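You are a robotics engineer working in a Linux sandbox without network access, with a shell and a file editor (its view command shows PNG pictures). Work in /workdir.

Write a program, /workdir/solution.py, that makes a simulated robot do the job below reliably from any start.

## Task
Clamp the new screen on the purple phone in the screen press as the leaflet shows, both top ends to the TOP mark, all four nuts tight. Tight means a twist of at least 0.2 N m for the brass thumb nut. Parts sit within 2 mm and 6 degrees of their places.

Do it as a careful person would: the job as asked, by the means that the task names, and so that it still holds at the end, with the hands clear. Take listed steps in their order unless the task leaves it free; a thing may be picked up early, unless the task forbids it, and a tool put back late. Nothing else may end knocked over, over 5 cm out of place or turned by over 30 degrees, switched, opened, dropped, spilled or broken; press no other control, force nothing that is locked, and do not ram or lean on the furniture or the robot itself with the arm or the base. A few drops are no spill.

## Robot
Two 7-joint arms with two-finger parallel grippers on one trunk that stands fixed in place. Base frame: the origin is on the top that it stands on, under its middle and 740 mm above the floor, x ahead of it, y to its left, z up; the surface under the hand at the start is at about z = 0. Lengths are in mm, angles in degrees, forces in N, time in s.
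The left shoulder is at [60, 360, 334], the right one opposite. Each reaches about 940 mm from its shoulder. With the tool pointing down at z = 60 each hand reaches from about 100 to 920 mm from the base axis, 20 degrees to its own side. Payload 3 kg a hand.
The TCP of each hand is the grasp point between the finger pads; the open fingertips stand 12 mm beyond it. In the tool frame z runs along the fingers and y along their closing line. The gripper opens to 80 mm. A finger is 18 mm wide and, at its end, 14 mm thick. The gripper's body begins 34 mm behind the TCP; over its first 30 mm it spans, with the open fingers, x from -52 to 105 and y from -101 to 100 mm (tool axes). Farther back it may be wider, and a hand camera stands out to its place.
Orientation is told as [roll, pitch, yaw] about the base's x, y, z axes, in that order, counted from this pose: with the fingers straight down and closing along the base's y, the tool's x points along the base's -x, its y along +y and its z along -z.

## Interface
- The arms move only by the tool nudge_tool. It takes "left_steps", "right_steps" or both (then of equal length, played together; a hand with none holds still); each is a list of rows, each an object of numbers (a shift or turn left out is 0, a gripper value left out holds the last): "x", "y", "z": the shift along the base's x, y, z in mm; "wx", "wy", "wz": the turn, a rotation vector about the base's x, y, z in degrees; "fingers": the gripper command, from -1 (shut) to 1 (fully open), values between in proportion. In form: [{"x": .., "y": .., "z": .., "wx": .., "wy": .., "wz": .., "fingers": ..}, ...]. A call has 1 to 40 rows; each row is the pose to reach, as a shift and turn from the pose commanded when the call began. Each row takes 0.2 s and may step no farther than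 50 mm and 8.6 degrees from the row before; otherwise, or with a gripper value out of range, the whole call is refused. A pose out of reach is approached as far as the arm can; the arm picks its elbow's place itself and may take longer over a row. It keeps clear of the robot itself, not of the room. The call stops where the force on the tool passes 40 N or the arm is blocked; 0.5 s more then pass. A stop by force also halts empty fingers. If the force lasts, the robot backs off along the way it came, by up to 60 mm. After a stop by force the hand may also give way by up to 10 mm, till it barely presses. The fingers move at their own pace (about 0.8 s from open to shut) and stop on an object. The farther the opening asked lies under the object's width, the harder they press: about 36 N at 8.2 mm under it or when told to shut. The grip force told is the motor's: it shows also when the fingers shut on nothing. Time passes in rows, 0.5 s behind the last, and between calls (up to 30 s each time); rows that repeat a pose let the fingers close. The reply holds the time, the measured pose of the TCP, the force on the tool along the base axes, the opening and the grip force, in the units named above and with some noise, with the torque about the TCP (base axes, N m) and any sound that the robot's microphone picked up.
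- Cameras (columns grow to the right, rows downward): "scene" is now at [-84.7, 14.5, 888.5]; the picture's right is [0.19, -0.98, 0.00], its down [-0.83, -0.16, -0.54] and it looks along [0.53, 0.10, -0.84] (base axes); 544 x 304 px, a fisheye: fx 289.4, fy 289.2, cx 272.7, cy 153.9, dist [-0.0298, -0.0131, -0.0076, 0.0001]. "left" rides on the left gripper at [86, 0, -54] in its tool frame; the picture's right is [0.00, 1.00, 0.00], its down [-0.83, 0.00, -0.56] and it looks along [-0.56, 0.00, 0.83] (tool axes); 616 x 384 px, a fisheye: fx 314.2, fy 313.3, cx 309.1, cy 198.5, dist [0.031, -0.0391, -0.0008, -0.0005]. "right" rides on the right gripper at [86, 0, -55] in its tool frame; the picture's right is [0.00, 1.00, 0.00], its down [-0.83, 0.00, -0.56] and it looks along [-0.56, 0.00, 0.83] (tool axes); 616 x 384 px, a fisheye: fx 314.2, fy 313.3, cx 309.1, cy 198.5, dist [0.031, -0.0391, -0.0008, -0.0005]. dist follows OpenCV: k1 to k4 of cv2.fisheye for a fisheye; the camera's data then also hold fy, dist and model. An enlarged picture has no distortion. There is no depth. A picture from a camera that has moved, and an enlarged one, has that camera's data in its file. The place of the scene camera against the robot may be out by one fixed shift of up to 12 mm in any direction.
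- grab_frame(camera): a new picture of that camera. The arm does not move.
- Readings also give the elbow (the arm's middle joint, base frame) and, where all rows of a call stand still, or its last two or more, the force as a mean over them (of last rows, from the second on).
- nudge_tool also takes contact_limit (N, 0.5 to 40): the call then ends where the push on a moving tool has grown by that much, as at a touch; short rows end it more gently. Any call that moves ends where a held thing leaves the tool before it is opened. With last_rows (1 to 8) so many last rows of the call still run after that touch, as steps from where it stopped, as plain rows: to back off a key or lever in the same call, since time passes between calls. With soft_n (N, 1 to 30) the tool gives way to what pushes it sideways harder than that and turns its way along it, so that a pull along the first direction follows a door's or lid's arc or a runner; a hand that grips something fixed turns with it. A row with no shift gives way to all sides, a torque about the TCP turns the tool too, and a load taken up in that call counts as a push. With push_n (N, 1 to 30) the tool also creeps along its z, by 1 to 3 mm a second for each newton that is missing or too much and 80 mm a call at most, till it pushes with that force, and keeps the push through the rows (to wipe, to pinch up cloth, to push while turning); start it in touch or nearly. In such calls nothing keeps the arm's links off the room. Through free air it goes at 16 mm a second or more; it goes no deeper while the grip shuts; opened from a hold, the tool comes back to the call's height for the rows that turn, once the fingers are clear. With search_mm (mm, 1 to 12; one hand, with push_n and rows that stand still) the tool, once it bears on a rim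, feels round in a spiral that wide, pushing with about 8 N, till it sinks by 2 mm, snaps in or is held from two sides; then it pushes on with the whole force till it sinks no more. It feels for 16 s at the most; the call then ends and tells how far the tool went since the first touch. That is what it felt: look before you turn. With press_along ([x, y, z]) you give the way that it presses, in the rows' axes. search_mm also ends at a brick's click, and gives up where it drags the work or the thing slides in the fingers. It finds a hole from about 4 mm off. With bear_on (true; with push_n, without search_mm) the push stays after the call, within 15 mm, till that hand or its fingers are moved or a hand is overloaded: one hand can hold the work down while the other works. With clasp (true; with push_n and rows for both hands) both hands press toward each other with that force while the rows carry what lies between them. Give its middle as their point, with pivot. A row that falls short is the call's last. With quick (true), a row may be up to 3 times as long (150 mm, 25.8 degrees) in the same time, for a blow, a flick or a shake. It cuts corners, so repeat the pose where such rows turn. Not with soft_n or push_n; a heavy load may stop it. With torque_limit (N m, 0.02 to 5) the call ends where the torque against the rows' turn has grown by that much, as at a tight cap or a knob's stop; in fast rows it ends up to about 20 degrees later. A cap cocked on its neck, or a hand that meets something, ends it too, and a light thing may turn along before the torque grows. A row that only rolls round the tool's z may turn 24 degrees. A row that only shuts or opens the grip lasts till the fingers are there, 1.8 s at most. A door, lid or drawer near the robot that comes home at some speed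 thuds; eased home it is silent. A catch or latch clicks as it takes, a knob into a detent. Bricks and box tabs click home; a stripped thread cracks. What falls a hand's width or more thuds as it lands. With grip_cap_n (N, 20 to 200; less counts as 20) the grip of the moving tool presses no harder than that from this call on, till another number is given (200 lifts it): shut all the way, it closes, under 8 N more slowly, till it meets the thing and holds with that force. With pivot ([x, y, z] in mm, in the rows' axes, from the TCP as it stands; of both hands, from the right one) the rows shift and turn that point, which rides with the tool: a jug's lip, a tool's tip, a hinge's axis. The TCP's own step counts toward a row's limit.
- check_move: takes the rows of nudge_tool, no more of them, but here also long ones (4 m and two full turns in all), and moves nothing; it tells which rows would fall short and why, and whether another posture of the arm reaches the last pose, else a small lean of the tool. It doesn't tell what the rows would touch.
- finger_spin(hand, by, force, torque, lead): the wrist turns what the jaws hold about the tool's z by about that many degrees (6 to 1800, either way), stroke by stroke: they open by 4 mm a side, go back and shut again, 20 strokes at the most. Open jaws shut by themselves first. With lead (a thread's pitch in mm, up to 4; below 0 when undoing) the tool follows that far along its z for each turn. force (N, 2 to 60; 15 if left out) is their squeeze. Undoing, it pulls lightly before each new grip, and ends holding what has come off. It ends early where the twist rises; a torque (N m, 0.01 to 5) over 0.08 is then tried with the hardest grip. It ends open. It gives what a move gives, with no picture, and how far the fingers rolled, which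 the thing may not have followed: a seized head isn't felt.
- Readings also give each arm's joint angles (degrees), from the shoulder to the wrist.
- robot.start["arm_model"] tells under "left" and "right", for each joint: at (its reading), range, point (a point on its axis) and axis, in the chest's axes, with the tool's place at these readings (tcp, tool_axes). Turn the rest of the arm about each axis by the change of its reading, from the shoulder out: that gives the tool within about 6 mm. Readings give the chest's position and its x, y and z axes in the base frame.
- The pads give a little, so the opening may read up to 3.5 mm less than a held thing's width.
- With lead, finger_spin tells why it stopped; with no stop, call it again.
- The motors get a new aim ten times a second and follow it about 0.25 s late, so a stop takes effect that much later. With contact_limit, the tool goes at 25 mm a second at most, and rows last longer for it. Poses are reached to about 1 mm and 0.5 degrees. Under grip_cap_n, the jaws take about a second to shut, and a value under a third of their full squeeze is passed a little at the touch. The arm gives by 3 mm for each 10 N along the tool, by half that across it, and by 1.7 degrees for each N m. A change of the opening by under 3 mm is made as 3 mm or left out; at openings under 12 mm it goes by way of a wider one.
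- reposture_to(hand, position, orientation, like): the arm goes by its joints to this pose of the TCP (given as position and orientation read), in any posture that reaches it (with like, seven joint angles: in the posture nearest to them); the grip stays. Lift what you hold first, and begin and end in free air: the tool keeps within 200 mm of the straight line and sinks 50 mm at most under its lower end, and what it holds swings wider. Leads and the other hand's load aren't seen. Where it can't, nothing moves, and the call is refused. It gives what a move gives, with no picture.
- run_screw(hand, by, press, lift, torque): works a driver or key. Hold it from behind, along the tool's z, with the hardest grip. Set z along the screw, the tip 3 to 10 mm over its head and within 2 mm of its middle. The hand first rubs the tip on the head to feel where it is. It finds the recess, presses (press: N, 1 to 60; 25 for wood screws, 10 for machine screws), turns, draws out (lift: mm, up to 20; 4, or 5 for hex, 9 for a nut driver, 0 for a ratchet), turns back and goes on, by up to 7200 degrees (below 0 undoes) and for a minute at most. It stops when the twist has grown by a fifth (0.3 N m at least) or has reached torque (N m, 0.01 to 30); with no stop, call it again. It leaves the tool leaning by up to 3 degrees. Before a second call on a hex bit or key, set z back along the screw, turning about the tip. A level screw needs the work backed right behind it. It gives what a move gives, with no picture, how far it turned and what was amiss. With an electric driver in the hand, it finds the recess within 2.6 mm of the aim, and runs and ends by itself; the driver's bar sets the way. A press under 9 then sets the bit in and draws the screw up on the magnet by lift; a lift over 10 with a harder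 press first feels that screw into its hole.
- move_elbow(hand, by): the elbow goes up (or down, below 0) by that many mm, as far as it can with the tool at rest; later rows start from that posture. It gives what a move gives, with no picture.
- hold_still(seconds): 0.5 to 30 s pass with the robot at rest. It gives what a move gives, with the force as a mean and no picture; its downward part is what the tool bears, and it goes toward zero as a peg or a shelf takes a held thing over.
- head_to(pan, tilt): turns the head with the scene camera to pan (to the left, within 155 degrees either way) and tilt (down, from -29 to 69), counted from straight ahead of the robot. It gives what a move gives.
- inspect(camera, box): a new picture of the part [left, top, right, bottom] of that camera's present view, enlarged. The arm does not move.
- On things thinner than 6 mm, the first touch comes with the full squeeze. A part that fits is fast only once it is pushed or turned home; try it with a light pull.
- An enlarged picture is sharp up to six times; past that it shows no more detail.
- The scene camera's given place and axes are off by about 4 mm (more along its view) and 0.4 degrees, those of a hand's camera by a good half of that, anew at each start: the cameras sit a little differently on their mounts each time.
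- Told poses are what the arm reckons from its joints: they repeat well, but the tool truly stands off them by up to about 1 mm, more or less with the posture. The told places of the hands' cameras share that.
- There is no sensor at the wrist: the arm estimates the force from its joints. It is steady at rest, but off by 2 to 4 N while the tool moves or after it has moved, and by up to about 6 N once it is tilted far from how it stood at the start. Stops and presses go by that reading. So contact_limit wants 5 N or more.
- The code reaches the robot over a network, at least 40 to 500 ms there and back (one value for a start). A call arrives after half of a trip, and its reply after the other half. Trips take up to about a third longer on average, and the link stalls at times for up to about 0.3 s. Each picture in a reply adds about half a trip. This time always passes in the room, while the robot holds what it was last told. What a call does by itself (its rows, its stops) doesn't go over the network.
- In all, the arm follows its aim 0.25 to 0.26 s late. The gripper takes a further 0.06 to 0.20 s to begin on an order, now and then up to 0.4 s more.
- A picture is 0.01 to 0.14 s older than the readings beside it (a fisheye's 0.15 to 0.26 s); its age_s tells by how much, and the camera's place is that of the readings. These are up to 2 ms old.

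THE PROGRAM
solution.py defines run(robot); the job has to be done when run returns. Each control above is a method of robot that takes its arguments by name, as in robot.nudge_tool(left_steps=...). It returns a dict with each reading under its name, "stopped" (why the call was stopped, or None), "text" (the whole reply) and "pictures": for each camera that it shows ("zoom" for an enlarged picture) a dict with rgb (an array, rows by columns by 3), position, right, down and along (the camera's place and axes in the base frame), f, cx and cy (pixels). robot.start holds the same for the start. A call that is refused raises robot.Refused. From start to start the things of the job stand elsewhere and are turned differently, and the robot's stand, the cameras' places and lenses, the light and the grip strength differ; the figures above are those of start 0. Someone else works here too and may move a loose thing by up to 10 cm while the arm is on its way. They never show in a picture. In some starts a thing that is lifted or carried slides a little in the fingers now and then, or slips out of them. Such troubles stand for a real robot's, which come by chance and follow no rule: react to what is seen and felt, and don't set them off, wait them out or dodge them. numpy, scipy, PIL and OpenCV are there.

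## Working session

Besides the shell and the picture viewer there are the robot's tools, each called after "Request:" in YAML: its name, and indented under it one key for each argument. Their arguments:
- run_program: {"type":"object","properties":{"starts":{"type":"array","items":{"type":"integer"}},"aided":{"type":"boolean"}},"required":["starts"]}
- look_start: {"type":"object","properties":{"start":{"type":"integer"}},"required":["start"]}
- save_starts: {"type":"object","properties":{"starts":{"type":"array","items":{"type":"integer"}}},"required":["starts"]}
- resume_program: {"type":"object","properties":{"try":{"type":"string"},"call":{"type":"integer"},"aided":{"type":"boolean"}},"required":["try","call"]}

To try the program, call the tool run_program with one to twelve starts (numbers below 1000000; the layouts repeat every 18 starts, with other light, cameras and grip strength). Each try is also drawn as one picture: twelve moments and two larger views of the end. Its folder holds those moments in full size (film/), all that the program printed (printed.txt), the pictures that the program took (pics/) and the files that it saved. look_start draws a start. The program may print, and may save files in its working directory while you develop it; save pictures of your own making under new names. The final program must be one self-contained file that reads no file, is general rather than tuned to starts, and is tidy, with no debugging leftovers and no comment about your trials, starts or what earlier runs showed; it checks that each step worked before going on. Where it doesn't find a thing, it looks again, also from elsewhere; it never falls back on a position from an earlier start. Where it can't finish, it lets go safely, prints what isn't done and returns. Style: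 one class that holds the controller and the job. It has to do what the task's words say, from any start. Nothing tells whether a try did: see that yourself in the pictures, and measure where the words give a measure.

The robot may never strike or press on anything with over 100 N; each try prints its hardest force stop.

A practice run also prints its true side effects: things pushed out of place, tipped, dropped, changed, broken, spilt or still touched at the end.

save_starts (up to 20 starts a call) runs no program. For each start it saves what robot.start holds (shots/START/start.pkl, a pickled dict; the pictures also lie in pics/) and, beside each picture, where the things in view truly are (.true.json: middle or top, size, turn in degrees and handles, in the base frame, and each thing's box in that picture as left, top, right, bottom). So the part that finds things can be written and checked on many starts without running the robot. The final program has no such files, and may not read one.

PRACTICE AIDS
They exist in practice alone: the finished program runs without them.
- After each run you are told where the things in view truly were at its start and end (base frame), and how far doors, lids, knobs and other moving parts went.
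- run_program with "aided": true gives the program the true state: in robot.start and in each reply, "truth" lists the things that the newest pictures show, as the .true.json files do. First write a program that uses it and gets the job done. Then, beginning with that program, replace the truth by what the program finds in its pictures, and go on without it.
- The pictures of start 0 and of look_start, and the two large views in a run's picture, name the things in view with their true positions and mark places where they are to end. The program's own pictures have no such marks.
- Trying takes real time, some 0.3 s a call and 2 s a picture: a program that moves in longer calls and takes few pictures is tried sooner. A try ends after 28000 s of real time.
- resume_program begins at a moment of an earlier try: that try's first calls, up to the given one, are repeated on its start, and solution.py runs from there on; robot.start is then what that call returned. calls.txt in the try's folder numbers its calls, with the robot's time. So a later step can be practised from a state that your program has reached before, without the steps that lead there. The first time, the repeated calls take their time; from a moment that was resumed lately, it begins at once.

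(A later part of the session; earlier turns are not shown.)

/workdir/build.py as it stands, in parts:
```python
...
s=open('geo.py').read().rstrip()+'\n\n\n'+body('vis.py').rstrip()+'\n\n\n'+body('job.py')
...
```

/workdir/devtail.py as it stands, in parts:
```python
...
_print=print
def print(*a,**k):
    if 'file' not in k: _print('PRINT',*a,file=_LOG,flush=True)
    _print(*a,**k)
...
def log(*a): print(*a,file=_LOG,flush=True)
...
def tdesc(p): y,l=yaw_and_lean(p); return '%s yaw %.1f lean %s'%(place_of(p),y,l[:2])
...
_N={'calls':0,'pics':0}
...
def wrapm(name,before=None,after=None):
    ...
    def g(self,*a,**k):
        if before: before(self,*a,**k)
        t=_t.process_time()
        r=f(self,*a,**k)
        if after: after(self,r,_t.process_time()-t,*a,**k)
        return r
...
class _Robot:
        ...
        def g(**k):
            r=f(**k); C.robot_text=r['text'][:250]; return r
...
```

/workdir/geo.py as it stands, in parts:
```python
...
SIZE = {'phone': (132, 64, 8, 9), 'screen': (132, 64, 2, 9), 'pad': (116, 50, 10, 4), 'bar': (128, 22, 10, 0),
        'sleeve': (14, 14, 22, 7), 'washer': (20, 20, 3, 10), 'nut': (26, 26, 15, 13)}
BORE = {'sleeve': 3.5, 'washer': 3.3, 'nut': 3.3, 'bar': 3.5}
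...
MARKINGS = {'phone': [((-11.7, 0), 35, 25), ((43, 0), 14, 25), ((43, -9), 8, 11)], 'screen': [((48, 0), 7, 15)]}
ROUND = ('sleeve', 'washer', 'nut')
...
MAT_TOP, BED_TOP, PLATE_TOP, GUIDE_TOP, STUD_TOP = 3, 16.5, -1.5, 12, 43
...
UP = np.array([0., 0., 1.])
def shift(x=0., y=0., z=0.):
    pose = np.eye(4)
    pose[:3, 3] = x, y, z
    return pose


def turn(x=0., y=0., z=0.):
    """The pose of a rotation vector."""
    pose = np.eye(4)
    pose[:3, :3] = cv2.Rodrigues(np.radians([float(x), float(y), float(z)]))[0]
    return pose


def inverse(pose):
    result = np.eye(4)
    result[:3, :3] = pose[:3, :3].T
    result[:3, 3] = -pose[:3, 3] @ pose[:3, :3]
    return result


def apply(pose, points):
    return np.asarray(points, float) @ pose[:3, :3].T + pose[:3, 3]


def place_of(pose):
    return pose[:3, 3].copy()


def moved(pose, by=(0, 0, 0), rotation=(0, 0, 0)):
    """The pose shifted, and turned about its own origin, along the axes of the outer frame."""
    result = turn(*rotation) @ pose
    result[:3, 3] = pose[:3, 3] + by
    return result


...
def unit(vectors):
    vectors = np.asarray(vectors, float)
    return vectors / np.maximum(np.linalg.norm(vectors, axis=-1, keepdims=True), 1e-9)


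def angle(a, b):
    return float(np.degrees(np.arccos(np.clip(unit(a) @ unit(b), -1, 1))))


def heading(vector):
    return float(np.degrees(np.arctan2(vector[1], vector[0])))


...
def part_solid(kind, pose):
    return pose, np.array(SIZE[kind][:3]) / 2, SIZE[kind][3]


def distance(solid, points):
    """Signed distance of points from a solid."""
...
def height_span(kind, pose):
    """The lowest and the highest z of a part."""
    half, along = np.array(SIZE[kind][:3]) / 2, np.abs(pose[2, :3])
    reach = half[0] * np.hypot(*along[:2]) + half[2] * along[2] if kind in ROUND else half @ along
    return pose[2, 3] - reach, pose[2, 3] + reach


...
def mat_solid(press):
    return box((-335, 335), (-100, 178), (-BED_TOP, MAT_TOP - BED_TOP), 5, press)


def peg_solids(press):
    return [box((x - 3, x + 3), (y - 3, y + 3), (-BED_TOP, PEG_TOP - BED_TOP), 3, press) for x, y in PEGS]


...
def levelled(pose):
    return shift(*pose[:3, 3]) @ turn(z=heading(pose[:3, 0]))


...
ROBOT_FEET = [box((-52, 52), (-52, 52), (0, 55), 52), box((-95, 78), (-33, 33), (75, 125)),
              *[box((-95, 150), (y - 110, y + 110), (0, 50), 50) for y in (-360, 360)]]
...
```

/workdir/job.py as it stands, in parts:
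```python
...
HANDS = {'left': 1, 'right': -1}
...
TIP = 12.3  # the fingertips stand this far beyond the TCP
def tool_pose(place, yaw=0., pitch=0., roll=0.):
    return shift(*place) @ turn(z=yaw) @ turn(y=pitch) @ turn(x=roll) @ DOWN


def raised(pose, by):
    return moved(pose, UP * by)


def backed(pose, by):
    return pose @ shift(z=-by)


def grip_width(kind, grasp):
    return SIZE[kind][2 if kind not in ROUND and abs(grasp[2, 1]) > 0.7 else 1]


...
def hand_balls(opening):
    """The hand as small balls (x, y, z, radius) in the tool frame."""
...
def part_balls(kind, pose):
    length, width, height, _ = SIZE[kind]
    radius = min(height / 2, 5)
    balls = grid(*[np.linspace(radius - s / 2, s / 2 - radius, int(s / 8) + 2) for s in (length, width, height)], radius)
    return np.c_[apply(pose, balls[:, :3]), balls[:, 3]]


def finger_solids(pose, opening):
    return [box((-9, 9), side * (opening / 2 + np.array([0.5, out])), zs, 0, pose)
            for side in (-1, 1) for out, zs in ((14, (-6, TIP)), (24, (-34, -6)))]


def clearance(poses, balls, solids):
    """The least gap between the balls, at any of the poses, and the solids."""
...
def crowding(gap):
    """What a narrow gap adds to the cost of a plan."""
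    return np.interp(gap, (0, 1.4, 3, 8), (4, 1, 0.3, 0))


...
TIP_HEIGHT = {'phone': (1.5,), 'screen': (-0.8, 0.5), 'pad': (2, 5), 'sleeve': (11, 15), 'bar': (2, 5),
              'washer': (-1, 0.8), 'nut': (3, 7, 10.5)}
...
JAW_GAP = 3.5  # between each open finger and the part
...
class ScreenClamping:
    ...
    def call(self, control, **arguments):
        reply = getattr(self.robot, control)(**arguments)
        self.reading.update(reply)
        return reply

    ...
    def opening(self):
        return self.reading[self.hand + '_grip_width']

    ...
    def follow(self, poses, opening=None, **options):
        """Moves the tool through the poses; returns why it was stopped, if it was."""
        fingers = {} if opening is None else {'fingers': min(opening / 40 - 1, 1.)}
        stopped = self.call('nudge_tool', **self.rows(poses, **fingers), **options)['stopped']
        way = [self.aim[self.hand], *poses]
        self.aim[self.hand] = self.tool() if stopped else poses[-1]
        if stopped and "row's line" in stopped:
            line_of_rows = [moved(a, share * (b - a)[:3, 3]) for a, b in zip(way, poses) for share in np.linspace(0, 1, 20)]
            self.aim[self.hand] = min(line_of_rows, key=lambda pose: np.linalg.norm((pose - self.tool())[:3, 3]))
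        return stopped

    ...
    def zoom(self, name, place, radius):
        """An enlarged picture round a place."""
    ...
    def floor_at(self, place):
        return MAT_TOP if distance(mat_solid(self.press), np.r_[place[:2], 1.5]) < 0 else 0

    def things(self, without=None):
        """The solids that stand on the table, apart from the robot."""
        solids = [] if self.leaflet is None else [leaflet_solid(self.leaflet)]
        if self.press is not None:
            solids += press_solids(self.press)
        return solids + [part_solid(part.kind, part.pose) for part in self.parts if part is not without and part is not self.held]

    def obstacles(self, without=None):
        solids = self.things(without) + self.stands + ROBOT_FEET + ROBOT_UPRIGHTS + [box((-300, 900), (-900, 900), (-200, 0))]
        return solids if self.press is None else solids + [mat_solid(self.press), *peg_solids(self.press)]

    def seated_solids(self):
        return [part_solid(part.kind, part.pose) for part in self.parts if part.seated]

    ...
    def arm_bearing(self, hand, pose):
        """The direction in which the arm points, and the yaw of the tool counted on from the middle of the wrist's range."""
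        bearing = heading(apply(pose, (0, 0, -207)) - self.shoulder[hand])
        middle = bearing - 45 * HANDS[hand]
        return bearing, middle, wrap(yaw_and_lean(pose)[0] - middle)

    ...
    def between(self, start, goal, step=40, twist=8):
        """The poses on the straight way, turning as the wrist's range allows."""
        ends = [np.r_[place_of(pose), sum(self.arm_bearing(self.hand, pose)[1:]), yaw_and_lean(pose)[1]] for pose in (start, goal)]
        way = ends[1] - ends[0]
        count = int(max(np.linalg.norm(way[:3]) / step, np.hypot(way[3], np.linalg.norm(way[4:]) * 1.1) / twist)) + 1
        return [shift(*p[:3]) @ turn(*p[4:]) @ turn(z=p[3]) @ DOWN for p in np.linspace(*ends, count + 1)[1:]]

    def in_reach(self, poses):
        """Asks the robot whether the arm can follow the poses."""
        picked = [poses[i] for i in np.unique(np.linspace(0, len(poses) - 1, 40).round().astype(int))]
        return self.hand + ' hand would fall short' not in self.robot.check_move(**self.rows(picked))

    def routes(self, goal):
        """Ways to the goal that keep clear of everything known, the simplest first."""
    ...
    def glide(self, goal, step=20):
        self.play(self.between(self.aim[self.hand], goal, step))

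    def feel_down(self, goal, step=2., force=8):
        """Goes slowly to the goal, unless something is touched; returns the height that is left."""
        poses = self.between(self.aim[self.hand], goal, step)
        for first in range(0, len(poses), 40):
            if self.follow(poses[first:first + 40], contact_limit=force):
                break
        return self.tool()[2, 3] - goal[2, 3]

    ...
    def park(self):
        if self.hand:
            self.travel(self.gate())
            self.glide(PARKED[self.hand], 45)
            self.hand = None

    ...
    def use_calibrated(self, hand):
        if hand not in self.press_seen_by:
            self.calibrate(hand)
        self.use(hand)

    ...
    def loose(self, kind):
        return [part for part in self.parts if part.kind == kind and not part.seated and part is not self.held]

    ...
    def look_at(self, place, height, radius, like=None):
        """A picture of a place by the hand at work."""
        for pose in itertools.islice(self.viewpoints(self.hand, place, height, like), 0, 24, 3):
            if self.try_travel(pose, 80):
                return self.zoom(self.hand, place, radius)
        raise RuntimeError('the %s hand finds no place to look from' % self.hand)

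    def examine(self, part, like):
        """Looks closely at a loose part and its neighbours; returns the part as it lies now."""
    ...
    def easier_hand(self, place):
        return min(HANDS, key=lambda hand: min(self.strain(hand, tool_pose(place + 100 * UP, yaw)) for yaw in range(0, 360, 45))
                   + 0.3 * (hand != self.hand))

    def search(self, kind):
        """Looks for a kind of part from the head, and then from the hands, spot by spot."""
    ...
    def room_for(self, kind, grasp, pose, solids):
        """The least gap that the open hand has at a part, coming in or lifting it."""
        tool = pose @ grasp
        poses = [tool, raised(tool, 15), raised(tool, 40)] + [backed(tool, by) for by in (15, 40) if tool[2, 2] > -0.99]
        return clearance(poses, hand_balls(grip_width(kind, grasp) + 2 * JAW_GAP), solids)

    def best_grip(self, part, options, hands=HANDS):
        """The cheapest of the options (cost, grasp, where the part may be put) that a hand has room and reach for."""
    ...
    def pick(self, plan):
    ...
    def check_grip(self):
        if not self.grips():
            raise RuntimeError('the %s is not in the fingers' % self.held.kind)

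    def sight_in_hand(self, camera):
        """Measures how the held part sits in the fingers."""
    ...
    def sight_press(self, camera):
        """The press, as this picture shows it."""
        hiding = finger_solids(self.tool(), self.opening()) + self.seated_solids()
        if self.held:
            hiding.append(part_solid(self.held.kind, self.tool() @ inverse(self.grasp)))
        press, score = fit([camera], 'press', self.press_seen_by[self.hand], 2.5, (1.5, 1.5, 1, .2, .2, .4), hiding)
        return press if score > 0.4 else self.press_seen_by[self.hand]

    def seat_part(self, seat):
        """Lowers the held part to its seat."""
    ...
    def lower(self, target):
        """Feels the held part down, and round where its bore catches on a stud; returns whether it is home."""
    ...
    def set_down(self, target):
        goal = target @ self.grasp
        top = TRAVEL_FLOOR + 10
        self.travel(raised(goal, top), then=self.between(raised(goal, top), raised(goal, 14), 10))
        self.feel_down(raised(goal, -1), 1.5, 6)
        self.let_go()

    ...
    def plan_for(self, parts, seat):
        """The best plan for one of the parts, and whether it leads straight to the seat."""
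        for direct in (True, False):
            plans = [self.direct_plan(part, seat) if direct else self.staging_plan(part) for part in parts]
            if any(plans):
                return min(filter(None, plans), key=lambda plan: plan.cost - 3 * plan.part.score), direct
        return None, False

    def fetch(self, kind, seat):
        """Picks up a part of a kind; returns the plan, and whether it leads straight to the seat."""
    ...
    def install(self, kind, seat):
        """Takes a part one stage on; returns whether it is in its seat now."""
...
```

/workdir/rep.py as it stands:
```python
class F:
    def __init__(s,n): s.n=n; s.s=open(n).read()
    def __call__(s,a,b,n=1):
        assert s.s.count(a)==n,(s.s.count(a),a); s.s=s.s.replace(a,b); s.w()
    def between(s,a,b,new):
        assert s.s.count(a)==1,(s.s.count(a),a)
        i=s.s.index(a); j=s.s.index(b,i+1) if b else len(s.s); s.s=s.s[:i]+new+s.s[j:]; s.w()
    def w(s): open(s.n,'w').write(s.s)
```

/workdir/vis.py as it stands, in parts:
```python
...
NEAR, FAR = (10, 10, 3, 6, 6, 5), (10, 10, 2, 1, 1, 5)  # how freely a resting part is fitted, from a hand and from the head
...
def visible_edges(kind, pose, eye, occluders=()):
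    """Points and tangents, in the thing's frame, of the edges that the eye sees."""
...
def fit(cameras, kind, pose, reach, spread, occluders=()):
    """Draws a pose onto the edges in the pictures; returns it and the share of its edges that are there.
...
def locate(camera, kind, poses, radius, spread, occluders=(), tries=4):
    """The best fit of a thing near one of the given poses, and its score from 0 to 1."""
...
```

```bash
cd /workdir && grep "^P \|Error\|STOP" runs/019_start1/log.txt | tr -d "'," | cut -c1-200
```

```text
P b0 (218 -330) [A24 A12 A18 A13 A 9 A24  ok]
P b0 (218 -375) [A12 A12 A11 A15 A11 A12 A 6]
P b0 (278 -375) [ ok  ok  ok  ok  ok  ok  ok]
P b0 (227 -389) [A13 A13 A11 A 8 A 6 A37 A11]
P b0 (134 -183) [A 4 A 4  ok  ok B15 B20 B21]
P b0 (170 -260) [A19 B23 A 3 A 9 A 4 A12 A 3]
P b+15 (218 -330) [A24 A12 A18 A 6 A 5 A22  ok]
P b+15 (218 -375) [A10 A12 A21 A 7 A 6 A10 A11]
P b+15 (278 -375) [ ok  ok  ok  ok  ok  ok  ok]
P b+15 (227 -389) [A37 A37 A22 A 8 A 6 A25 A11]
P b+15 (134 -183) [B15 B15  ok  ok B15 B20 B21]
P b+15 (170 -260) [A29 B23 A12 A13 A 5 A 5 A 5]
P b-15 (218 -330) [A24 A24 A18 A 6 A 5 A24  ok]
P b-15 (218 -375) [A22 A24 A11 A 7 A 6 A12 A11]
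P b-15 (278 -375) [ ok  ok  ok  ok  ok  ok  ok]
P b-15 (227 -389) [A25 A25 A22 A15 A11 A37 A 6]
P b-15 (134 -183) [A 7 A 7 A 6 A 4 A 3 B20 B21]
P b-15 (170 -260) [A28 A26 A10 A 4 A10 A18 A 8]
P b0 (223 270) [B10 A 4  ok B17 B20  ok B16 B20]
P b0 (223 250) [ ok B16  ok  ok  ok  ok B14  ok]
P b0 (223 230) [ ok  ok  ok  ok  ok  ok  ok  ok]
P b0 (273 270) [ ok  ok  ok  ok  ok  ok  ok  ok]
P b0 (223 170) [ ok  ok  ok  ok  ok  ok  ok  ok]
P b0 (150 200) [ ok  ok  ok  ok  ok B21 B16 B14]
P b-15 (223 270) [B10 B20  ok B17 B20  ok B15 B20]
P b-15 (223 250) [ ok B16  ok  ok  ok  ok B12  ok]
P b-15 (223 230) [ ok  ok  ok  ok  ok  ok  ok  ok]
P b-15 (273 270) [ ok  ok  ok  ok  ok  ok  ok  ok]
P b-15 (223 170) [ ok  ok  ok  ok  ok  ok  ok  ok]
P b-15 (150 200) [ ok  ok  ok  ok  ok B21 B16 B14]
```

```bash
cd /workdir
L=runs/018_start16/log.txt; grep -n "PRESS\|SEAT\|=====" $L | cut -c1-48 | sed 's/install//; s/array//; s/  */ /g' | awk '/=====/{printf "\n"} {printf "%s|",$0}' | tail -12 | cut -c1-260; echo; sed -n '696,790p' $L | grep -v "inspect\|PLAN\|fit \|sleeve\|washer" | sed 's/F\[.*el/el/; s/nudge_tool//' | cut -c1-150 | head -48
```

```text
796:===== recover call 473|
800:===== <lambda> [] call 474|
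801:===== recover call 474|
805:===== recover call 475|
809:===== recover call 476|
813:===== recover call 477|
817:===== recover call 478|
821:===== recover call 479|
825:===== recover call 480|
829:===== recover call 481|
833:===== <lambda> [] call 482|
836:===== recover call 484|

   #408 t1187  r  p[427.8, -321.7, 57.8] o[-0.1, 40.3, -106.6] el[212, -218, 586] q7=22 q4=154
   #410 t1191  r  p[403.8, -170.8, 115.2] o[23.3, -8.0, 1.1] eld thing left the tool; the commanded pose is now th
PRINT a move was stopped in row 17 (right hand): the held thing left the tool; the commanded pose is now the measured one
===== recover call 410
   #411 t1192  r  p[403.8, -171.0, 115.1] o[23.3, -8.0, 1.0] el[38, -167, 596] q7=-49 q4=157
   #412 t1193  r  p[403.4, -170.7, 124.6] o[23.3, -8.0, 1.0] el[30, -172, 599] q7=-48 q4=158
   #414 t1195  r  p[405.1, -165.4, 158.1] o[-0.1, -0.1, -0.1] el[-25, -134, 553] q7=-14 q4=151
STOCK 0.8s 
     nut [ 417.7  -123.64    8.3 ] yaw 19.0 tilt 179.9 1.01 TRUE [416.0, -124.0, 11.0] yaw -28.0 tilt 180
   #417 t1199  r  p[417.3, -123.5, 103.3] o[0.0, -0.1, -0.1] el[9, -108, 535] q7=-13 q4=145
STOCK 0.4s 
     nut [ 416.87 -123.85   10.07] yaw -74.2 tilt 178.8 1.00 TRUE [416.0, -124.0, 11.0] yaw -28.0 tilt 180
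   #420 t1212  r  p[411.6, -104.6, 45.2] o[-0.2, 30.2, 105.7] el[12, -79, 492] q7=-81 q4=137
   #422 t1216  r {'contact_limit': 8} p[414.3, -118.2, 20.4] o[0.3, 30.0, 106.0] el[27, -71, 482] q7=-82 q4=137
FELT d[-0.41  0.68  0.39] r[-0.07  0.25  0.07]
   #423 t1222  r {'grip_cap_n': 200} p[416.1, -117.8, 20.7] o[-0.1, 30.0, 105.8] el[27, -70, 481] q7=-82 q4=137
   #424 t1224  r  p[414.9, -119.0, 60.2] o[0.2, 30.0, 105.9] el[13, -86, 505] q7=-82 q4=139
   #426 t1228  r  p[357.9, -126.5, 41.0] o[-0.1, -36.1, 150.0] el[169, -174, 580] q7=-172 q4=141
   #427 t1231  r {'contact_limit': 6} p[358.4, -126.4, 26.2] o[-0.1, -36.1, 149.9] el[177, -166, 570] q7=-173 q4=140
FELT d[0.45 0.12 0.38] r[ 0.12  0.25 -0.11]
   #428 t1232  r  p[358.3, -126.4, 26.2] o[-0.4, -35.7, 150.1] el[176, -167, 571] q7=-174 q4=140
   #429 t1235  r  p[370.6, -133.2, 95.0] o[-0.4, -35.7, 150.1] el[153, -218, 613] q7=-165 q4=142
   #431 t1258  r  p[351.8, -124.9, 112.3] o[0.0, -0.1, 0.1] el[-7, -179, 597] q7=-3 q4=156
STOCK 0.9s 
     nut [ 422.53 -134.31    9.85] yaw -90.4 tilt 179.5 0.99 TRUE [421.0, -134.0, 11.0] yaw 10.0 tilt 180
   #434 t1260  r  p[351.8, -124.7, 207.6] o[0.0, -0.1, 0.2] el[-81, -207, 586] q7=2 q4=155
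STOCK 0.5s 
     nut [ 422.26 -134.75    8.52] yaw 157.9 tilt 179.5 1.00 TRUE [421.0, -134.0, 11.0] yaw 10.0 tilt 180
PRINT the nut is not where it was
===== recover call 435
   #436 t1262  r  p[352.5, -124.7, 212.2] o[0.0, -0.1, 0.2] el[-83, -208, 585] q7=2 q4=155
   #438 t1265  r  p[422.8, -134.5, 103.5] o[0.3, 0.2, -0.3] el[66, -162, 593] q7=-7 q4=147
STOCK 0.4s 
     nut [ 421.71 -133.87   10.62] yaw -64.2 tilt 179.2 1.00 TRUE [421.0, -134.0, 11.0] yaw 10.0 tilt 180
   #441 t1283  r  p[413.5, -115.6, 45.7] o[0.2, 30.2, 115.7] el[56, -108, 542] q7=-74 q4=143
   #443 t1286  r {'contact_limit': 8} p[419.6, -129.7, 19.7] o[0.2, 30.2, 115.7] el[74, -96, 526] q7=-76 q4=142
FELT d[ 0.63 -0.38 -0.4 ] r[-0.26  0.07 -0.17]
   #444 t1288  r {'grip_cap_n': 200} p[419.7, -129.8, 19.8] o[-0.1, 29.7, 115.5] el[75, -97, 528] q7=-76 q4=143
   #445 t1289  r  p[418.7, -129.7, 51.0] o[-0.1, 29.6, 115.6] eld thing left the tool; the commanded pose is now the
PRINT a move was stopped in row 4 (right hand): the held thing left the tool; the commanded pose is now the measured one
===== recover call 445
   #446 t1290  r  p[418.6, -129.6, 51.0] o[-0.1, 29.7, 115.5] el[57, -111, 546] q7=-77 q4=145
   #447 t1293  r  p[417.9, -130.4, 124.4] o[-0.1, 29.7, 115.5] el[26, -154, 585] q7=-76 q4=147
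   #449 t1295  r  p[420.4, -133.8, 157.9] o[0.1, -0.1, 120.0] el[94, -282, 649] q7=-99 q4=151
STOCK 0.7s 
     nut [ 420.62 -135.16   10.81] yaw -81.7 tilt 177.9 0.95 TRUE [421.0, -135.0, 11.0] yaw 2.0 tilt 180
   #452 t1306  r  p[459.9, -360.2, 269.8] o[0.0, 0.2, -0.2] el[38, -188, 611] q7=-28 q4=148
   #453 t1309  r  p[309.5, -520.1, 600.3] o[0.1, 0.1, -29.9] el[33, -192, 613] q7=-23 q4=114
```

```bash
cd /workdir && L=runs/018_start16/log.txt; sed -n '770,800p' $L | grep -v "inspect\|PLAN\|fit \|sleeve\|washer" | sed 's/F\[.*el/el/; s/nudge_tool//' | cut -c1-190 | tail -12; grep "^PRESS\|^SEAT\|finger_spin.*STOP\|^CAL" $L | tail -26 | sed 's/{.*}//; s/  */ /g' | cut -c1-52 | tr '\n' '|'; echo; grep "finger_spin" $L | sed 's/{.*}//; s/F\[.*el/el/' | cut -c1-100 | sed -n '1,7p'
```

```text
   #472 t1350  l  p[271.6, -151.7, 71.2] o[0.2, 49.0, -89.8] el[52, 49, 435] q7=-31 q4=80
      TEXT ['left hand out of reach, approached as far as the arm can: row 7 (row 7: the arm would meet the other arm; short by 10.0 mm and 0.0 degrees)']
PRINT the arm fell short
===== recover call 472
   #473 t1351  l  p[271.8, -151.6, 71.0] o[0.3, 49.1, -89.7] el[52, 49, 434] q7=-31 q4=80
      TEXT ['left hand out of reach, approached as far as the arm can: row 1 (row 1: the arm would meet the other arm; short by 8.0 mm and 0.0 degrees)']
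PRINT the arm fell short
===== recover call 473
   #474 t1352  l  p[271.8, -151.6, 71.0] o[0.3, 49.1, -89.7] el[52, 49, 434] q7=-31 q4=80
      TEXT ['left hand out of reach, approached as far as the arm can: row 1 (row 1: the arm would meet the other arm; short by 8.0 mm and 0.0 degrees)']
PRINT the arm fell short
===== <lambda> [] call 474
PRESS d[-0.06 0.14 -0.23] r[-0.03 0.01 0.05]|SEAT sleeve d[ 0.73 0.26 -0.17] r[ 0.02 0.22 -0.01]|PRESS d[ 0.32 -0.12 -0.04] r[0.03 0.01 0.02]|PRESS d[ 0.1 0.09 -0.4 ] r[-0.05 -0.06 0.04]|SEAT bar d[0.45 0.22 0.52] r[ 0.31 -0.94 -0.25]|PRESS d[-0.12 0.04 0.11] r[ 0.03 -0.01 0.11]|PRESS d[-0.22 0.02 -0.21] r[0.02 0.02 0.04]|SEAT bar d[ 0.21 -0.07 0.19] r[ 0.03 0.83 -0.17]|CAL left d[-0.56 -0.84 -1.96] r[0. 0.09 0.07] [311.5|PRESS d[ 0.25 0.28 -0.07] r[-0.03 0.11 -0.04]|SEAT washer d[-0.7 0.41 0.04] r[ 0.03 0.49 -0. ]|PRESS d[ 0.26 -0.22 0.17] r[ 0.07 0.07 -0.03]|SEAT washer d[-1.04 -0.08 0.38] r[ 0.36 0.33 -0. ]|PRESS d[ 0.34 -0.11 -0.37] r[-0.04 0.06 0. ]|SEAT washer d[ 0.09 -0.43 0.24] r[ 0.3 0.52 -0. ]|PRESS d[ 0.01 -0.18 0.36] r[-0.04 0.12 0.1 ]|SEAT washer d[-0.29 -0.13 0.36] r[ 0.46 -0.06 -0. ]|PRESS d[-0.01 -0.06 -0.05] r[ 0.04 -0.1 0.07]| #334 t661 finger_spin l p[364.6, -2.8, 66.0] o[0.1,|SEAT nut d[0.21 0.51 1.79] r[ 0.88 -0.22 0.03]|PRESS d[-0.36 -0.03 0.13] r[0.03 0.01 0.01]| #366 t966 finger_spin r p[260.8, 73.1, 66.0] o[0.3,|SEAT nut d[-0.52 -0.64 0.36] r[-0.52 -0.32 -0. ]|PRESS d[-0.21 -0.19 0.02] r[ 0.02 -0.01 0. ]| #394 t1166 finger_spin r p[259.9, -2.1, 65.8] o[0.1|SEAT nut d[ 0.05 -0.87 0.95] r[-0.73 -0.63 -0.06]|
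   #328 t545 finger_spin l  p[364.1, -2.7, 70.0] o[-0.2, 0.5, 164.7] el[269, 318, 581] q7=-110 q4=13
   #330 t597 finger_spin l  p[364.8, -2.6, 68.0] o[-0.7, -0.3, 164.2] el[264, 309, 584] q7=-113 q4=1
   #332 t648 finger_spin l  p[364.2, -2.7, 67.3] o[-0.5, -0.6, 163.8] el[263, 307, 585] q7=-115 q4=1
   #334 t661 finger_spin l  p[364.6, -2.8, 66.0] o[0.1, 0.2, 157.3] el[265, 309, 583] q7=-120 q4=139
   #359 t764 finger_spin r  p[261.1, 73.2, 69.2] o[0.3, -0.1, -175.4] el[7, -149, 578] q7=-154 q4=13
   #362 t830 finger_spin r  p[260.8, 73.1, 68.3] o[0.8, -0.1, 99.1] el[-43, -135, 547] q7=-77 q4=136
   #364 t898 finger_spin r  p[260.6, 73.1, 68.0] o[0.2, -0.1, 98.0] el[-46, -135, 545] q7=-76 q4=136
```

```bash
cd /workdir
python - <<'EOF'
from rep import F
j=F('job.py'); v=F('vis.py'); g=F('geo.py')
g("import functools\n","import functools\nimport heapq\n")
g("def mat_solid(press):","def mat_solid(press):") 
v('''    eye = place_of(camera.pose)
    near = eye[2] < 500
    best = locate''','''    eye = place_of(camera.pose)
    near = eye[2] < 500
    best = locate''')
v('''        best = max(best, locate(camera, kind, [pose], 3, NEAR, occluders), key=lambda result: result[1])
    return best
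''','''        best = max(best, locate(camera, kind, [pose], 3, NEAR, occluders), key=lambda result: result[1])
    pose, score = best
    shown = len(visible_edges(kind, pose, eye, occluders)[0]) / len(visible_edges(kind, pose, eye)[0])
    return pose, score * min(1, 0.25 + shown)
''')
j("return SIZE[kind][2 if kind not in ROUND and abs(grasp[2, 1]) > 0.7 else 1]","return SIZE[kind][2 if abs(grasp[2, 1]) > 0.7 else 1]")
j("PARKED = {'left': tool_pose((380, 375, 600)), 'right': tool_pose((310, -520, 600), -30)}","PARKED = {'left': tool_pose((370, 365, 630)), 'right': tool_pose((370, -360, 660))}")
j("        self.press = self.leaflet = None\n","        self.press = self.mat = self.leaflet = None  # the mat's frame is that of the press as first seen\n")
j("        self.parts, self.stands = [], []\n","        self.parts, self.stands = [], []\n        self.barred = {hand: [] for hand in HANDS}  # poses that the arm has turned out not to reach\n")
j("distance(mat_solid(self.press), np.r_[place[:2], 1.5])","distance(mat_solid(self.mat), np.r_[place[:2], 1.5])")
j("return solids if self.press is None else solids + [mat_solid(self.press), *peg_solids(self.press)]","return solids if self.mat is None else solids + [mat_solid(self.mat), *peg_solids(self.mat)]")
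j("self.press = self.press_seen_by['right']\n","self.press = self.mat = self.press_seen_by['right']\n")
j("moved(self.press, (*(pose - self.press)[:2, 3], -BED_TOP))","moved(self.mat, (*(pose - self.mat)[:2, 3], -BED_TOP))")
j('''        strains = [(abs(twist) - 100) / 55, (span - 640) / 76, (300 - span) / (60 if hand == 'left' else 110)]
''','''        beside = np.linalg.norm((apply(pose, (0, 0, -250)) - self.shoulder[hand] * (1, -1, 1))[:2])  # from the other shoulder
        strains = [(abs(twist) - 100) / 55, (span - 640) / 76, (300 - span) / (60 if hand == 'left' else 110), (235 - beside) / 60]
''')
j('''        for first in range(0, len(poses), 20):
            rest = [poses[-1]] * 2 * (first + 20 >= len(poses))
            stopped = self.follow(poses[first:first + 20] + rest, opening)
            if stopped:
''','''        left = list(poses)
        while left:
            count = self.tuck_elbow() if len(poses) > 4 else 20
            stopped = self.follow(left[:count] + left[-1:] * 2 * (count >= len(left)), opening)
            del left[:count]
            if stopped:
''')
j('''    def play(self, poses, opening=None):''','''    def raise_elbow(self):
        self.call('move_elbow', hand=self.hand, by=250)

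    def tuck_elbow(self):
        """Keeps the elbow from swinging far out or in; returns how many rows may be played before the next look at it."""
        elbow = self.reading[self.hand + '_elbow'] - self.shoulder[self.hand]
        outward = HANDS[self.hand] * elbow @ turn(z=self.arm_bearing(self.hand, self.tool())[0])[:3, 1]
        if abs(outward) > 150 or self.hand == 'left' and outward > 40 and elbow[1] > -30:
            self.raise_elbow()
        return int(np.clip((425 - self.reading['left_elbow'][1]) / 18, 4, 20)) if self.hand == 'left' else 20

    def play(self, poses, opening=None):''')
j('''            self.glide(PARKED[self.hand], 45)
''','''            self.glide(PARKED[self.hand], 45)
            self.raise_elbow()
''')
j.between("    def room_for(","    # ------------------------------------------------------------------------------------- handling",'''    def room_for(self, kind, grasp, pose, solids):
        """The least gap that the open hand has at a part, coming in or lifting it."""
        tool = pose @ grasp
        poses = [tool, raised(tool, 15), raised(tool, 40)] + [backed(tool, by) for by in (15, 40) if tool[2, 2] > -0.99]
        return clearance(poses, hand_balls(grip_width(kind, grasp) + 2 * JAW_GAP), solids)

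    def is_barred(self, hand, pose):
        marks = (0, 0, -250), (0, 100, -50)
        return any(np.abs(apply(pose, marks) - apply(other, marks)).max() < 12 for other in self.barred[hand])

    def plans(self, part, options, hands=HANDS):
        """The options (cost, grasp, where the part may be put) that a hand has room and reach for, the cheapest first."""
        solids, queue, order = self.obstacles(part), [], itertools.count()

        def offer(cost, check, *choice):
            if cost < np.inf:
                heapq.heappush(queue, (cost, next(order), check, choice))

        def effort(hand, pose, lift):
            strain = max(self.strain(hand, raised(pose, z)) for z in (0, lift))
            return strain ** 2 if strain < 1 else np.inf

        def check_pick(cost, hand, grasp, targets):
            if self.held or not self.is_barred(hand, part.pose @ grasp):
                gap = 15 if self.held else self.room_for(part.kind, grasp, part.pose, solids)
                offer(cost + crowding(gap), choose_targets, hand, grasp, targets)

        def choose_targets(cost, hand, grasp, targets):
            for target in targets:
                twist = angle(target[:3, :3] @ grasp[:3, 0], part.pose[:3, :3] @ grasp[:3, 0])
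                offer(cost + effort(hand, target @ grasp, 70) + twist / 2000, check_put, hand, grasp, target)

        def check_put(cost, hand, grasp, target):
            gap = self.room_for(part.kind, grasp, raised(target, max(overhang(part.kind, grasp, target) + 0.5, 1.5)), solids)
            offer(cost + crowding(gap), None, hand, grasp, target)

        for hand, (cost, grasp, targets) in itertools.product(hands, options):
            change = 0.4 * (hand != self.hand) + 0.4 * (hand not in self.press_seen_by)
            offer(cost + change + (0 if self.held else effort(hand, part.pose @ grasp, 45)), check_pick, hand, grasp, targets)
        while queue:
            cost, _, check, choice = heapq.heappop(queue)
            if check:
                check(cost, *choice)
                continue
            hand, grasp, target = choice
            if not self.is_barred(hand, target @ grasp) and (self.held or not self.is_barred(hand, part.pose @ grasp)):
                yield SimpleNamespace(cost=cost, part=part, hand=hand, grasp=grasp, target=target, direct=False)

    def grasps(self, kind, pitches, offsets, on_edge=False):
        """(cost, grasp) for the ways to take a part from its upper side."""
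        height = SIZE[kind][1 if on_edge else 2]
        tips = (height - 7,) if on_edge else TIP_HEIGHT[kind]
        for (rank, tip), yaw, pitch, along in itertools.product(
                enumerate(tips), range(0, 360, 15 if kind in ROUND else 180), pitches, offsets):
            corner = 0 if kind == 'washer' else 9 * np.sin(np.radians(abs(pitch)))  # a washer touches the pads' middle only
            z = tip - height / 2 + TIP * np.cos(np.radians(pitch)) + corner
            yield 0.8 * rank + abs(pitch) / 15 + abs(along) / 30, tool_pose((along, 0, z), yaw, pitch)

    def direct_plans(self, part, seat):
        """Plans by which the part goes straight to its seat."""
        kind = part.kind
        step = 30 if kind in ROUND else 360 if kind in MARKINGS else 180
        targets = [self.press @ seat @ turn(z=yaw) for yaw in range(0, 360, step)]
        options = [(cost, grasp, targets) for cost, grasp in self.grasps(kind, *DIRECT_GRASPS[kind]) if part.pose[2, 2] > 0.7]
        for plan in self.plans(part, options):
            plan.direct = True
            yield plan

    def free_places(self, part, lean):
        """Poses in which a part may be set down in the open, leaning so (a turn in its own frame)."""
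        solids = self.things(part) + self.stands + peg_solids(self.mat) + ROBOT_FEET
        spots = apply(self.mat, list(itertools.product(range(-300, 301, 15), range(-180, 166, 15), [6 - BED_TOP])))
        room = np.min([distance(solid, spots) for solid in solids], 0)
        merit = np.minimum(room, 55) - 0.08 * np.linalg.norm(spots - (380, 0, 0), axis=1)
        edge, poses, used = distance(mat_solid(self.mat @ shift(z=5)), spots * (1, 1, 0) + UP * 6.5), [], []
        merit[(room < SIZE[part.kind][1] / 2 + 10) | (edge > 0) & (edge < SIZE[part.kind][1] / 2 + 10)] = -np.inf
        for spot in spots[np.argsort(-merit)[:np.isfinite(merit).sum()]]:
            if len(used) < 6 and all(np.linalg.norm(spot - other) > 70 for other in used):
                floor = self.floor_at(spot)
                for yaw in range(0, 360, 30):
                    pose = shift(*spot[:2], floor - height_span(part.kind, lean)[0]) @ turn(z=yaw) @ lean
                    balls = part_balls(part.kind, pose)
                    inside = distance(mat_solid(self.mat), balls[:, :3] * (1, 1, 0) + UP * 1.5) < 0
                    if (inside == (floor > 0)).all() and clearance([np.eye(4)], balls, solids) > 8:
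                        poses.append(pose)
                        used += [spot] * (not used or used[-1] is not spot)
        return poses

    def round_options(self, part):
        """Ways to set down a round part that does not stand upright: nearer to upright, or else as it lies."""
        kind, pose = part.kind, part.pose
        tilt, floor = angle(pose[:3, 2], UP), height_span(kind, pose)[0]
        rest, leans = (90, (0, 5, 10)) if tilt > 130 else (0, (0, 7, 14, 20))
        places = {lean: self.free_places(part, turn(y=lean)) for lean in (tilt, *np.add(rest, leans))}
        for spin in range(0, 360, 30 if tilt > 170 else 360):
            frame = pose @ turn(z=-spin)
            for way, pitch in itertools.product((0, 180), range(-50, 51, 5)):
                tool = tool_pose(place_of(pose), heading(frame[:3, 1]) - 90 + way, pitch)
                depth = (floor + 1.2 + 9 * abs(tool[2, 0]) - pose[2, 3]) / -tool[2, 2] + TIP
                if depth < TIP - 2:
                    grasp = inverse(pose) @ backed(tool, max(depth, 3))
                    for lean, targets in places.items():
                        cost = abs(pitch) / 60 + (5 if lean == tilt else (lean - rest) / 10)
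                        yield cost, grasp, [target @ turn(z=spin) for target in targets]
        if kind == 'sleeve':  # by its ends
            for way, pitch, aside in itertools.product((90, 270), (0, 15, -15, 30), (0, 4, -4)):
                tool = tool_pose((*pose[:2, 3], floor + 1.5 + TIP + 9 * abs(np.sin(np.radians(pitch)))), heading(pose[:3, 2]) + way, pitch)
                yield 5 + abs(pitch) / 30 + abs(aside) / 8, inverse(pose) @ tool @ shift(x=aside), places[tilt]

    def staging_plans(self, part):
        """Plans by which a part that lies badly is set down in the open, so that it comes to rest as it should."""
        kind, pose, options = part.kind, part.pose, []
        offsets = (0,) if kind in ROUND else (0, 22, -22, 44, -44) + (58, -58) * (kind == 'bar')
        if kind in ROUND and pose[2, 2] < 0.9:
            options = list(self.round_options(part))
        elif kind in ('bar', 'pad') and pose[2, 2] < 0.7:
            side = turn(x=90 * np.sign(pose[2, 1]))
            for roll in (34, 31):
                targets = [target for way in (1, -1) for target in self.free_places(part, side @ turn(x=way * roll))]
                options += [(cost + 34 - roll, inverse(side) @ grasp, targets)
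                            for cost, grasp in self.grasps(kind, (0, 15, -15, 30), offsets, True)]
        if pose[2, 2] > 0.7:
            targets = self.free_places(part, np.eye(4))
            options += [(cost, grasp, targets) for cost, grasp in self.grasps(kind, (0, 15, -15, 30, -30, 42, -42), offsets)]
        return self.plans(part, [(cost + 5, grasp, targets) for cost, grasp, targets in options])

    def plans_for(self, part, seat):
        yield from self.direct_plans(part, seat)
        yield from self.staging_plans(part)

    def feasible(self, plan):
        """Asks the robot whether the arm at work reaches the poses of a plan, and bars one that it does not."""
        for pose in [plan.part.pose @ plan.grasp] * (not self.held) + [plan.target @ plan.grasp]:
            above = raised(pose, 70)
            ways = itertools.islice(self.routes(above), 2)
            if not any(self.in_reach(way + self.between(above, pose, 25)) for way in ways):
                self.barred[plan.hand].append(pose)
                return False
        return True

''')
j('''    return np.interp(gap, (0, 1.4, 3, 8), (4, 1, 0.3, 0))
''','''    return np.interp(gap, (0, 1.4, 3, 8), (4, 1, 0.3, 0)) if gap > 0.4 else np.inf


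def overhang(kind, grasp, pose):
    """How far the fingertips reach below a part that they hold in a pose."""
    return height_span(kind, pose)[0] - min(apply(pose @ grasp, (x, 0, TIP))[2] for x in (-9, 9))
''')
j('''PARKED = {''','''# The pitches of the tool, and its places along the part, with which a part can be put in its seat.
DIRECT_GRASPS = {'phone': ((0, 12, -12), (0, 12, -12, 21, -21)), 'screen': ((0,), (0, 12, -12, 21, -21)),
                 'pad': ((0, 15, -15, 30), (0, 20, -20)), 'sleeve': ((0, 15, -15, 30), (0,)), 'nut': ((0,), (0,)),
                 'bar': ((0, 15, -15, 30, -30), (0, 20, -20, 38, -38)), 'washer': ((0, 12, -12, 18, -18, 25, -25), (0,))}
PARKED = {''')
j('''        if better > score + 0.08:
            pose = slid
        # The distance along the line of sight is the least sure: within its doubt, the part is taken not to have slid sideways.
        sight = unit(place_of(pose) - place_of(camera.pose))
        pose = moved(pose, sight * np.clip((expected[0, 3] - pose[0, 3]) / sight[0], -2.5, 2.5))
''','''        if better > score + 0.08:
            pose = slid
        if kind in ROUND:  # its distance is the least sure: within that doubt it is taken not to have slid sideways
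            sight = unit(place_of(pose) - place_of(camera.pose))
            pose = moved(pose, sight * np.clip((expected[0, 3] - pose[0, 3]) / sight[0], -2.5, 2.5))
''')
j.between("    def sight_press(","    def seat_part(",'''    def sight_press(self, camera, reach=30):
        """The press, as this picture shows it; where it has moved, the records follow."""
        known, hiding = self.press_seen_by[self.hand], finger_solids(self.tool(), self.opening())
        if self.held:
            hiding.append(part_solid(self.held.kind, self.tool() @ inverse(self.grasp)))
        press, score = fit([camera], 'press', known, 2.5, (1.5, 1.5, 1, .2, .2, .4), hiding + self.seated_solids())
        if score < 0.6:
            poses = [moved(known, rotation=UP * yaw) for yaw in np.arange(-10, 11) * reach / 30]
            found, _ = locate(camera, 'press', poses, reach, (5, 5, 1, .2, .2, 2), hiding)
            loads = [(found @ inverse(known) @ pose, *shape) for pose, *shape in self.seated_solids()]
            press, score = max((press, score), fit([camera], 'press', found, 2, (2, 2, 1, .2, .2, 1), hiding + loads),
                               key=lambda result: result[1])
        if score < 0.45:
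            self.press_lost = True
            raise RuntimeError('the press is not where it was')
        self.press_lost = False
        change = moved(levelled(press), UP * (known - press)[2, 3]) @ inverse(known)
        if np.abs(change @ known @ shift(52, 38) - known @ shift(52, 38))[:2, 3].max() > 1.5 or np.abs(press - known)[:2, 3].max() > 1.5:
            self.press = change @ self.press
            self.press_seen_by = {hand: change @ pose for hand, pose in self.press_seen_by.items()}
            for part in self.parts:
                part.pose = change @ part.pose if part.seated else part.pose
        return press

''')
j("        self.upset = False  # whether","        self.press_lost = False\n        self.upset = False  # whether")
j.between("    def lower(","    def set_down(",'''    def lower(self, target):
        """Feels the held part down to its seat; returns whether it is home."""
        kind, goal = self.held.kind, target @ self.grasp
        home = goal[2, 3] + max(overhang(kind, self.grasp, target), 0)  # the fingertips may land first
        for attempt in range(4):
            self.feel_down(moved(goal, UP * (home - goal[2, 3] - 1.5)), 1.5, 12 if attempt else 8)
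            self.check_grip()
            gap = self.tool()[2, 3] - home
            rise = self.rise_of_top_end() if kind in MARKINGS else 0
            if abs(rise) > 2:  # that end is caught on the guides
                goal = moved(goal, -np.sign(rise) * 1.1 * target[:3, 0] * (attempt % 2 == 0))
                self.play([moved(goal, UP * (self.tool()[2, 3] - goal[2, 3] + 2))])
                continue
            if gap < (1.6 if kind in BORE else 2.5):
                return True
            self.follow([self.aim[self.hand]], push_n=8, search_mm=3 if kind in BORE else 2, press_along=[0, 0, -1])
            self.aim[self.hand] = self.tool()
            goal = moved(goal, (*(self.tool() - goal)[:2, 3], 0))
            if kind in BORE and self.tool()[2, 3] < home + 2.3:
                return True
            if self.tool()[2, 3] > home + gap - 1.5:
                break
        return False

    def rise_of_top_end(self):
        """How much higher the held part's top end is than its other end."""
        self.sight_in_hand(self.zoom(self.hand, apply(self.tool(), (0, 0, 12)), 110))
        return (self.tool() @ inverse(self.grasp))[2, 0] * SIZE[self.held.kind][0]

''')
j('''        if kind not in ROUND:
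            target = self.sight_press(camera) @ seat
''','''        if kind not in ROUND:
            target = self.sight_press(camera) @ seat
''')
j.between("    def plan_for(","    def install(",'''    def fetch(self, kind, seat):
        """Picks up a part of a kind; returns the plan for it."""
        if not self.loose(kind):
            self.search(kind)
        parts = self.loose(kind)
        plans = [plan for part in parts for plan in itertools.islice(self.direct_plans(part, seat), 1)]
        plans = plans or [plan for part in parts for plan in itertools.islice(self.staging_plans(part), 1)]
        plan = min(plans, key=lambda plan: plan.cost - 3 * plan.part.score, default=None)
        part = plan.part if plan else max(parts, key=lambda part: part.score)
        hand = plan.hand if plan else self.easier_hand(place_of(part.pose))
        for _ in range(3):
            self.use_calibrated(hand)
            part = self.examine(part, plan and plan.part.pose @ plan.grasp)
            plan = next((plan for plan in itertools.islice(self.plans_for(part, seat), 30)
                         if plan.hand != hand or self.feasible(plan)), None)
            if not plan:
                break
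            if plan.hand == hand:
                self.pick(plan)
                return plan
            hand = plan.hand
        raise RuntimeError('there is no way to take the ' + kind)

''')
j('''        plan, direct = self.fetch(kind, seat)
        if not direct:''','''        plan = self.fetch(kind, seat)
        if not plan.direct:''')
j('''        self.glide(raised(self.tool(), max(125 - self.tool()[2, 3], 5)), 8)
        if dropped:''','''        start = self.tool()
        for clear in (raised(start, max(125 - start[2, 3], 5)), backed(start, 50), moved(start, (30, 0, 50))):
            if self.in_reach(self.between(start, clear, 8)):
                self.glide(clear, 8)
                break
        if dropped:''')
j('''            plan = self.best_grip(self.held, [(0, self.grasp, self.free_places(self.held, np.eye(4)))], [self.hand])
            if not plan:
                raise RuntimeError('there is no place to set the %s down' % self.held.kind)
            self.set_down(plan.target)
''','''            plans = self.plans(self.held, [(0, self.grasp, self.free_places(self.held, np.eye(4)))], [self.hand])
            plan = next(filter(self.feasible, itertools.islice(plans, 10)), None)
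            self.set_down(plan.target if plan and self.held.kind not in MARKINGS else self.held.pose)
        if self.press_lost:
            self.sight_press(self.look_at(place_of(self.press), 200, 200), 110)
''')
j('''        print('Not done: ' + '; '.join(item[0] for item in agenda) if agenda else 'The screen is clamped and all four nuts are tight.')''',
'''        undone = ['%s (%d)' % (task, len(list(items))) for task, items in itertools.groupby(item[0] for item in agenda)]
        print('Not done: ' + ', '.join(undone) if undone else 'The screen is clamped and all four nuts are tight.')''')
j("'put a %s in place' % kind","'fit the ' + kind")
j("'check that a nut is tight'","'tighten the nut'")
d=F('devtail.py')
d.between("wrapm('best_grip'","_G={}","""wrapm('feasible',after=lambda s,ok,dt,r:log('PLAN',ok,r.part.kind,'direct' if r.direct else 'staging',r.hand,'cost %.2f pick %s put %s'%(r.cost,tdesc(r.part.pose@r.grasp),tdesc(r.target@r.grasp))))
""")
d("        _N['pics']+=1; log(","        _N['pics']+=1; _watch(self); log(")
d("def _call(","""_P={}
def _watch(s):
    for t in s.reading.get('truth',[]):
        if 'press base' in t['name'] or 'phone body' in t['name'] and t['centre'][2]==21:
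            c=np.array(t['centre'][:2])
            if np.abs(c-_P.setdefault('c',c)).max()>1.5: log('PRINT-ish PRESS MOVED',_P['c'],c); _P['c']=c
def _call(""")
d("_print=print\ndef print(*a,**k):\n    if 'file' not in k: _print('PRINT',*a,file=_LOG,flush=True)\n    _print(*a,**k)","_print=print\ndef print(*a,**k):\n    if 'file' not in k:\n        _print('PRINT',*a,file=_LOG,flush=True)\n        if not str(a[0]).startswith(('Not','The','calls')): return\n    _print(*[str(x)[:70] for x in a] if 'file' not in k else a,**k)")
EOF
cat st.py; echo "" > exp.py; python build.py devtail.py exp.py
```

```text
from job import *
import pickle
np.set_printoptions(suppress=True,precision=2,linewidth=170)
def desc(p): return '%s yaw %.1f tilt %.1f'%(place_of(p),heading(p[:3,0]),angle(p[:3,2],UP))
def tdesc(p): y,l=yaw_and_lean(p); return '%s yaw %.1f lean %s'%(place_of(p),y,l[:2])
def state(f):
    j=ScreenClamping.__new__(ScreenClamping); vars(j).update(pickle.load(open(f,'rb'))); return j
1653 lines
```

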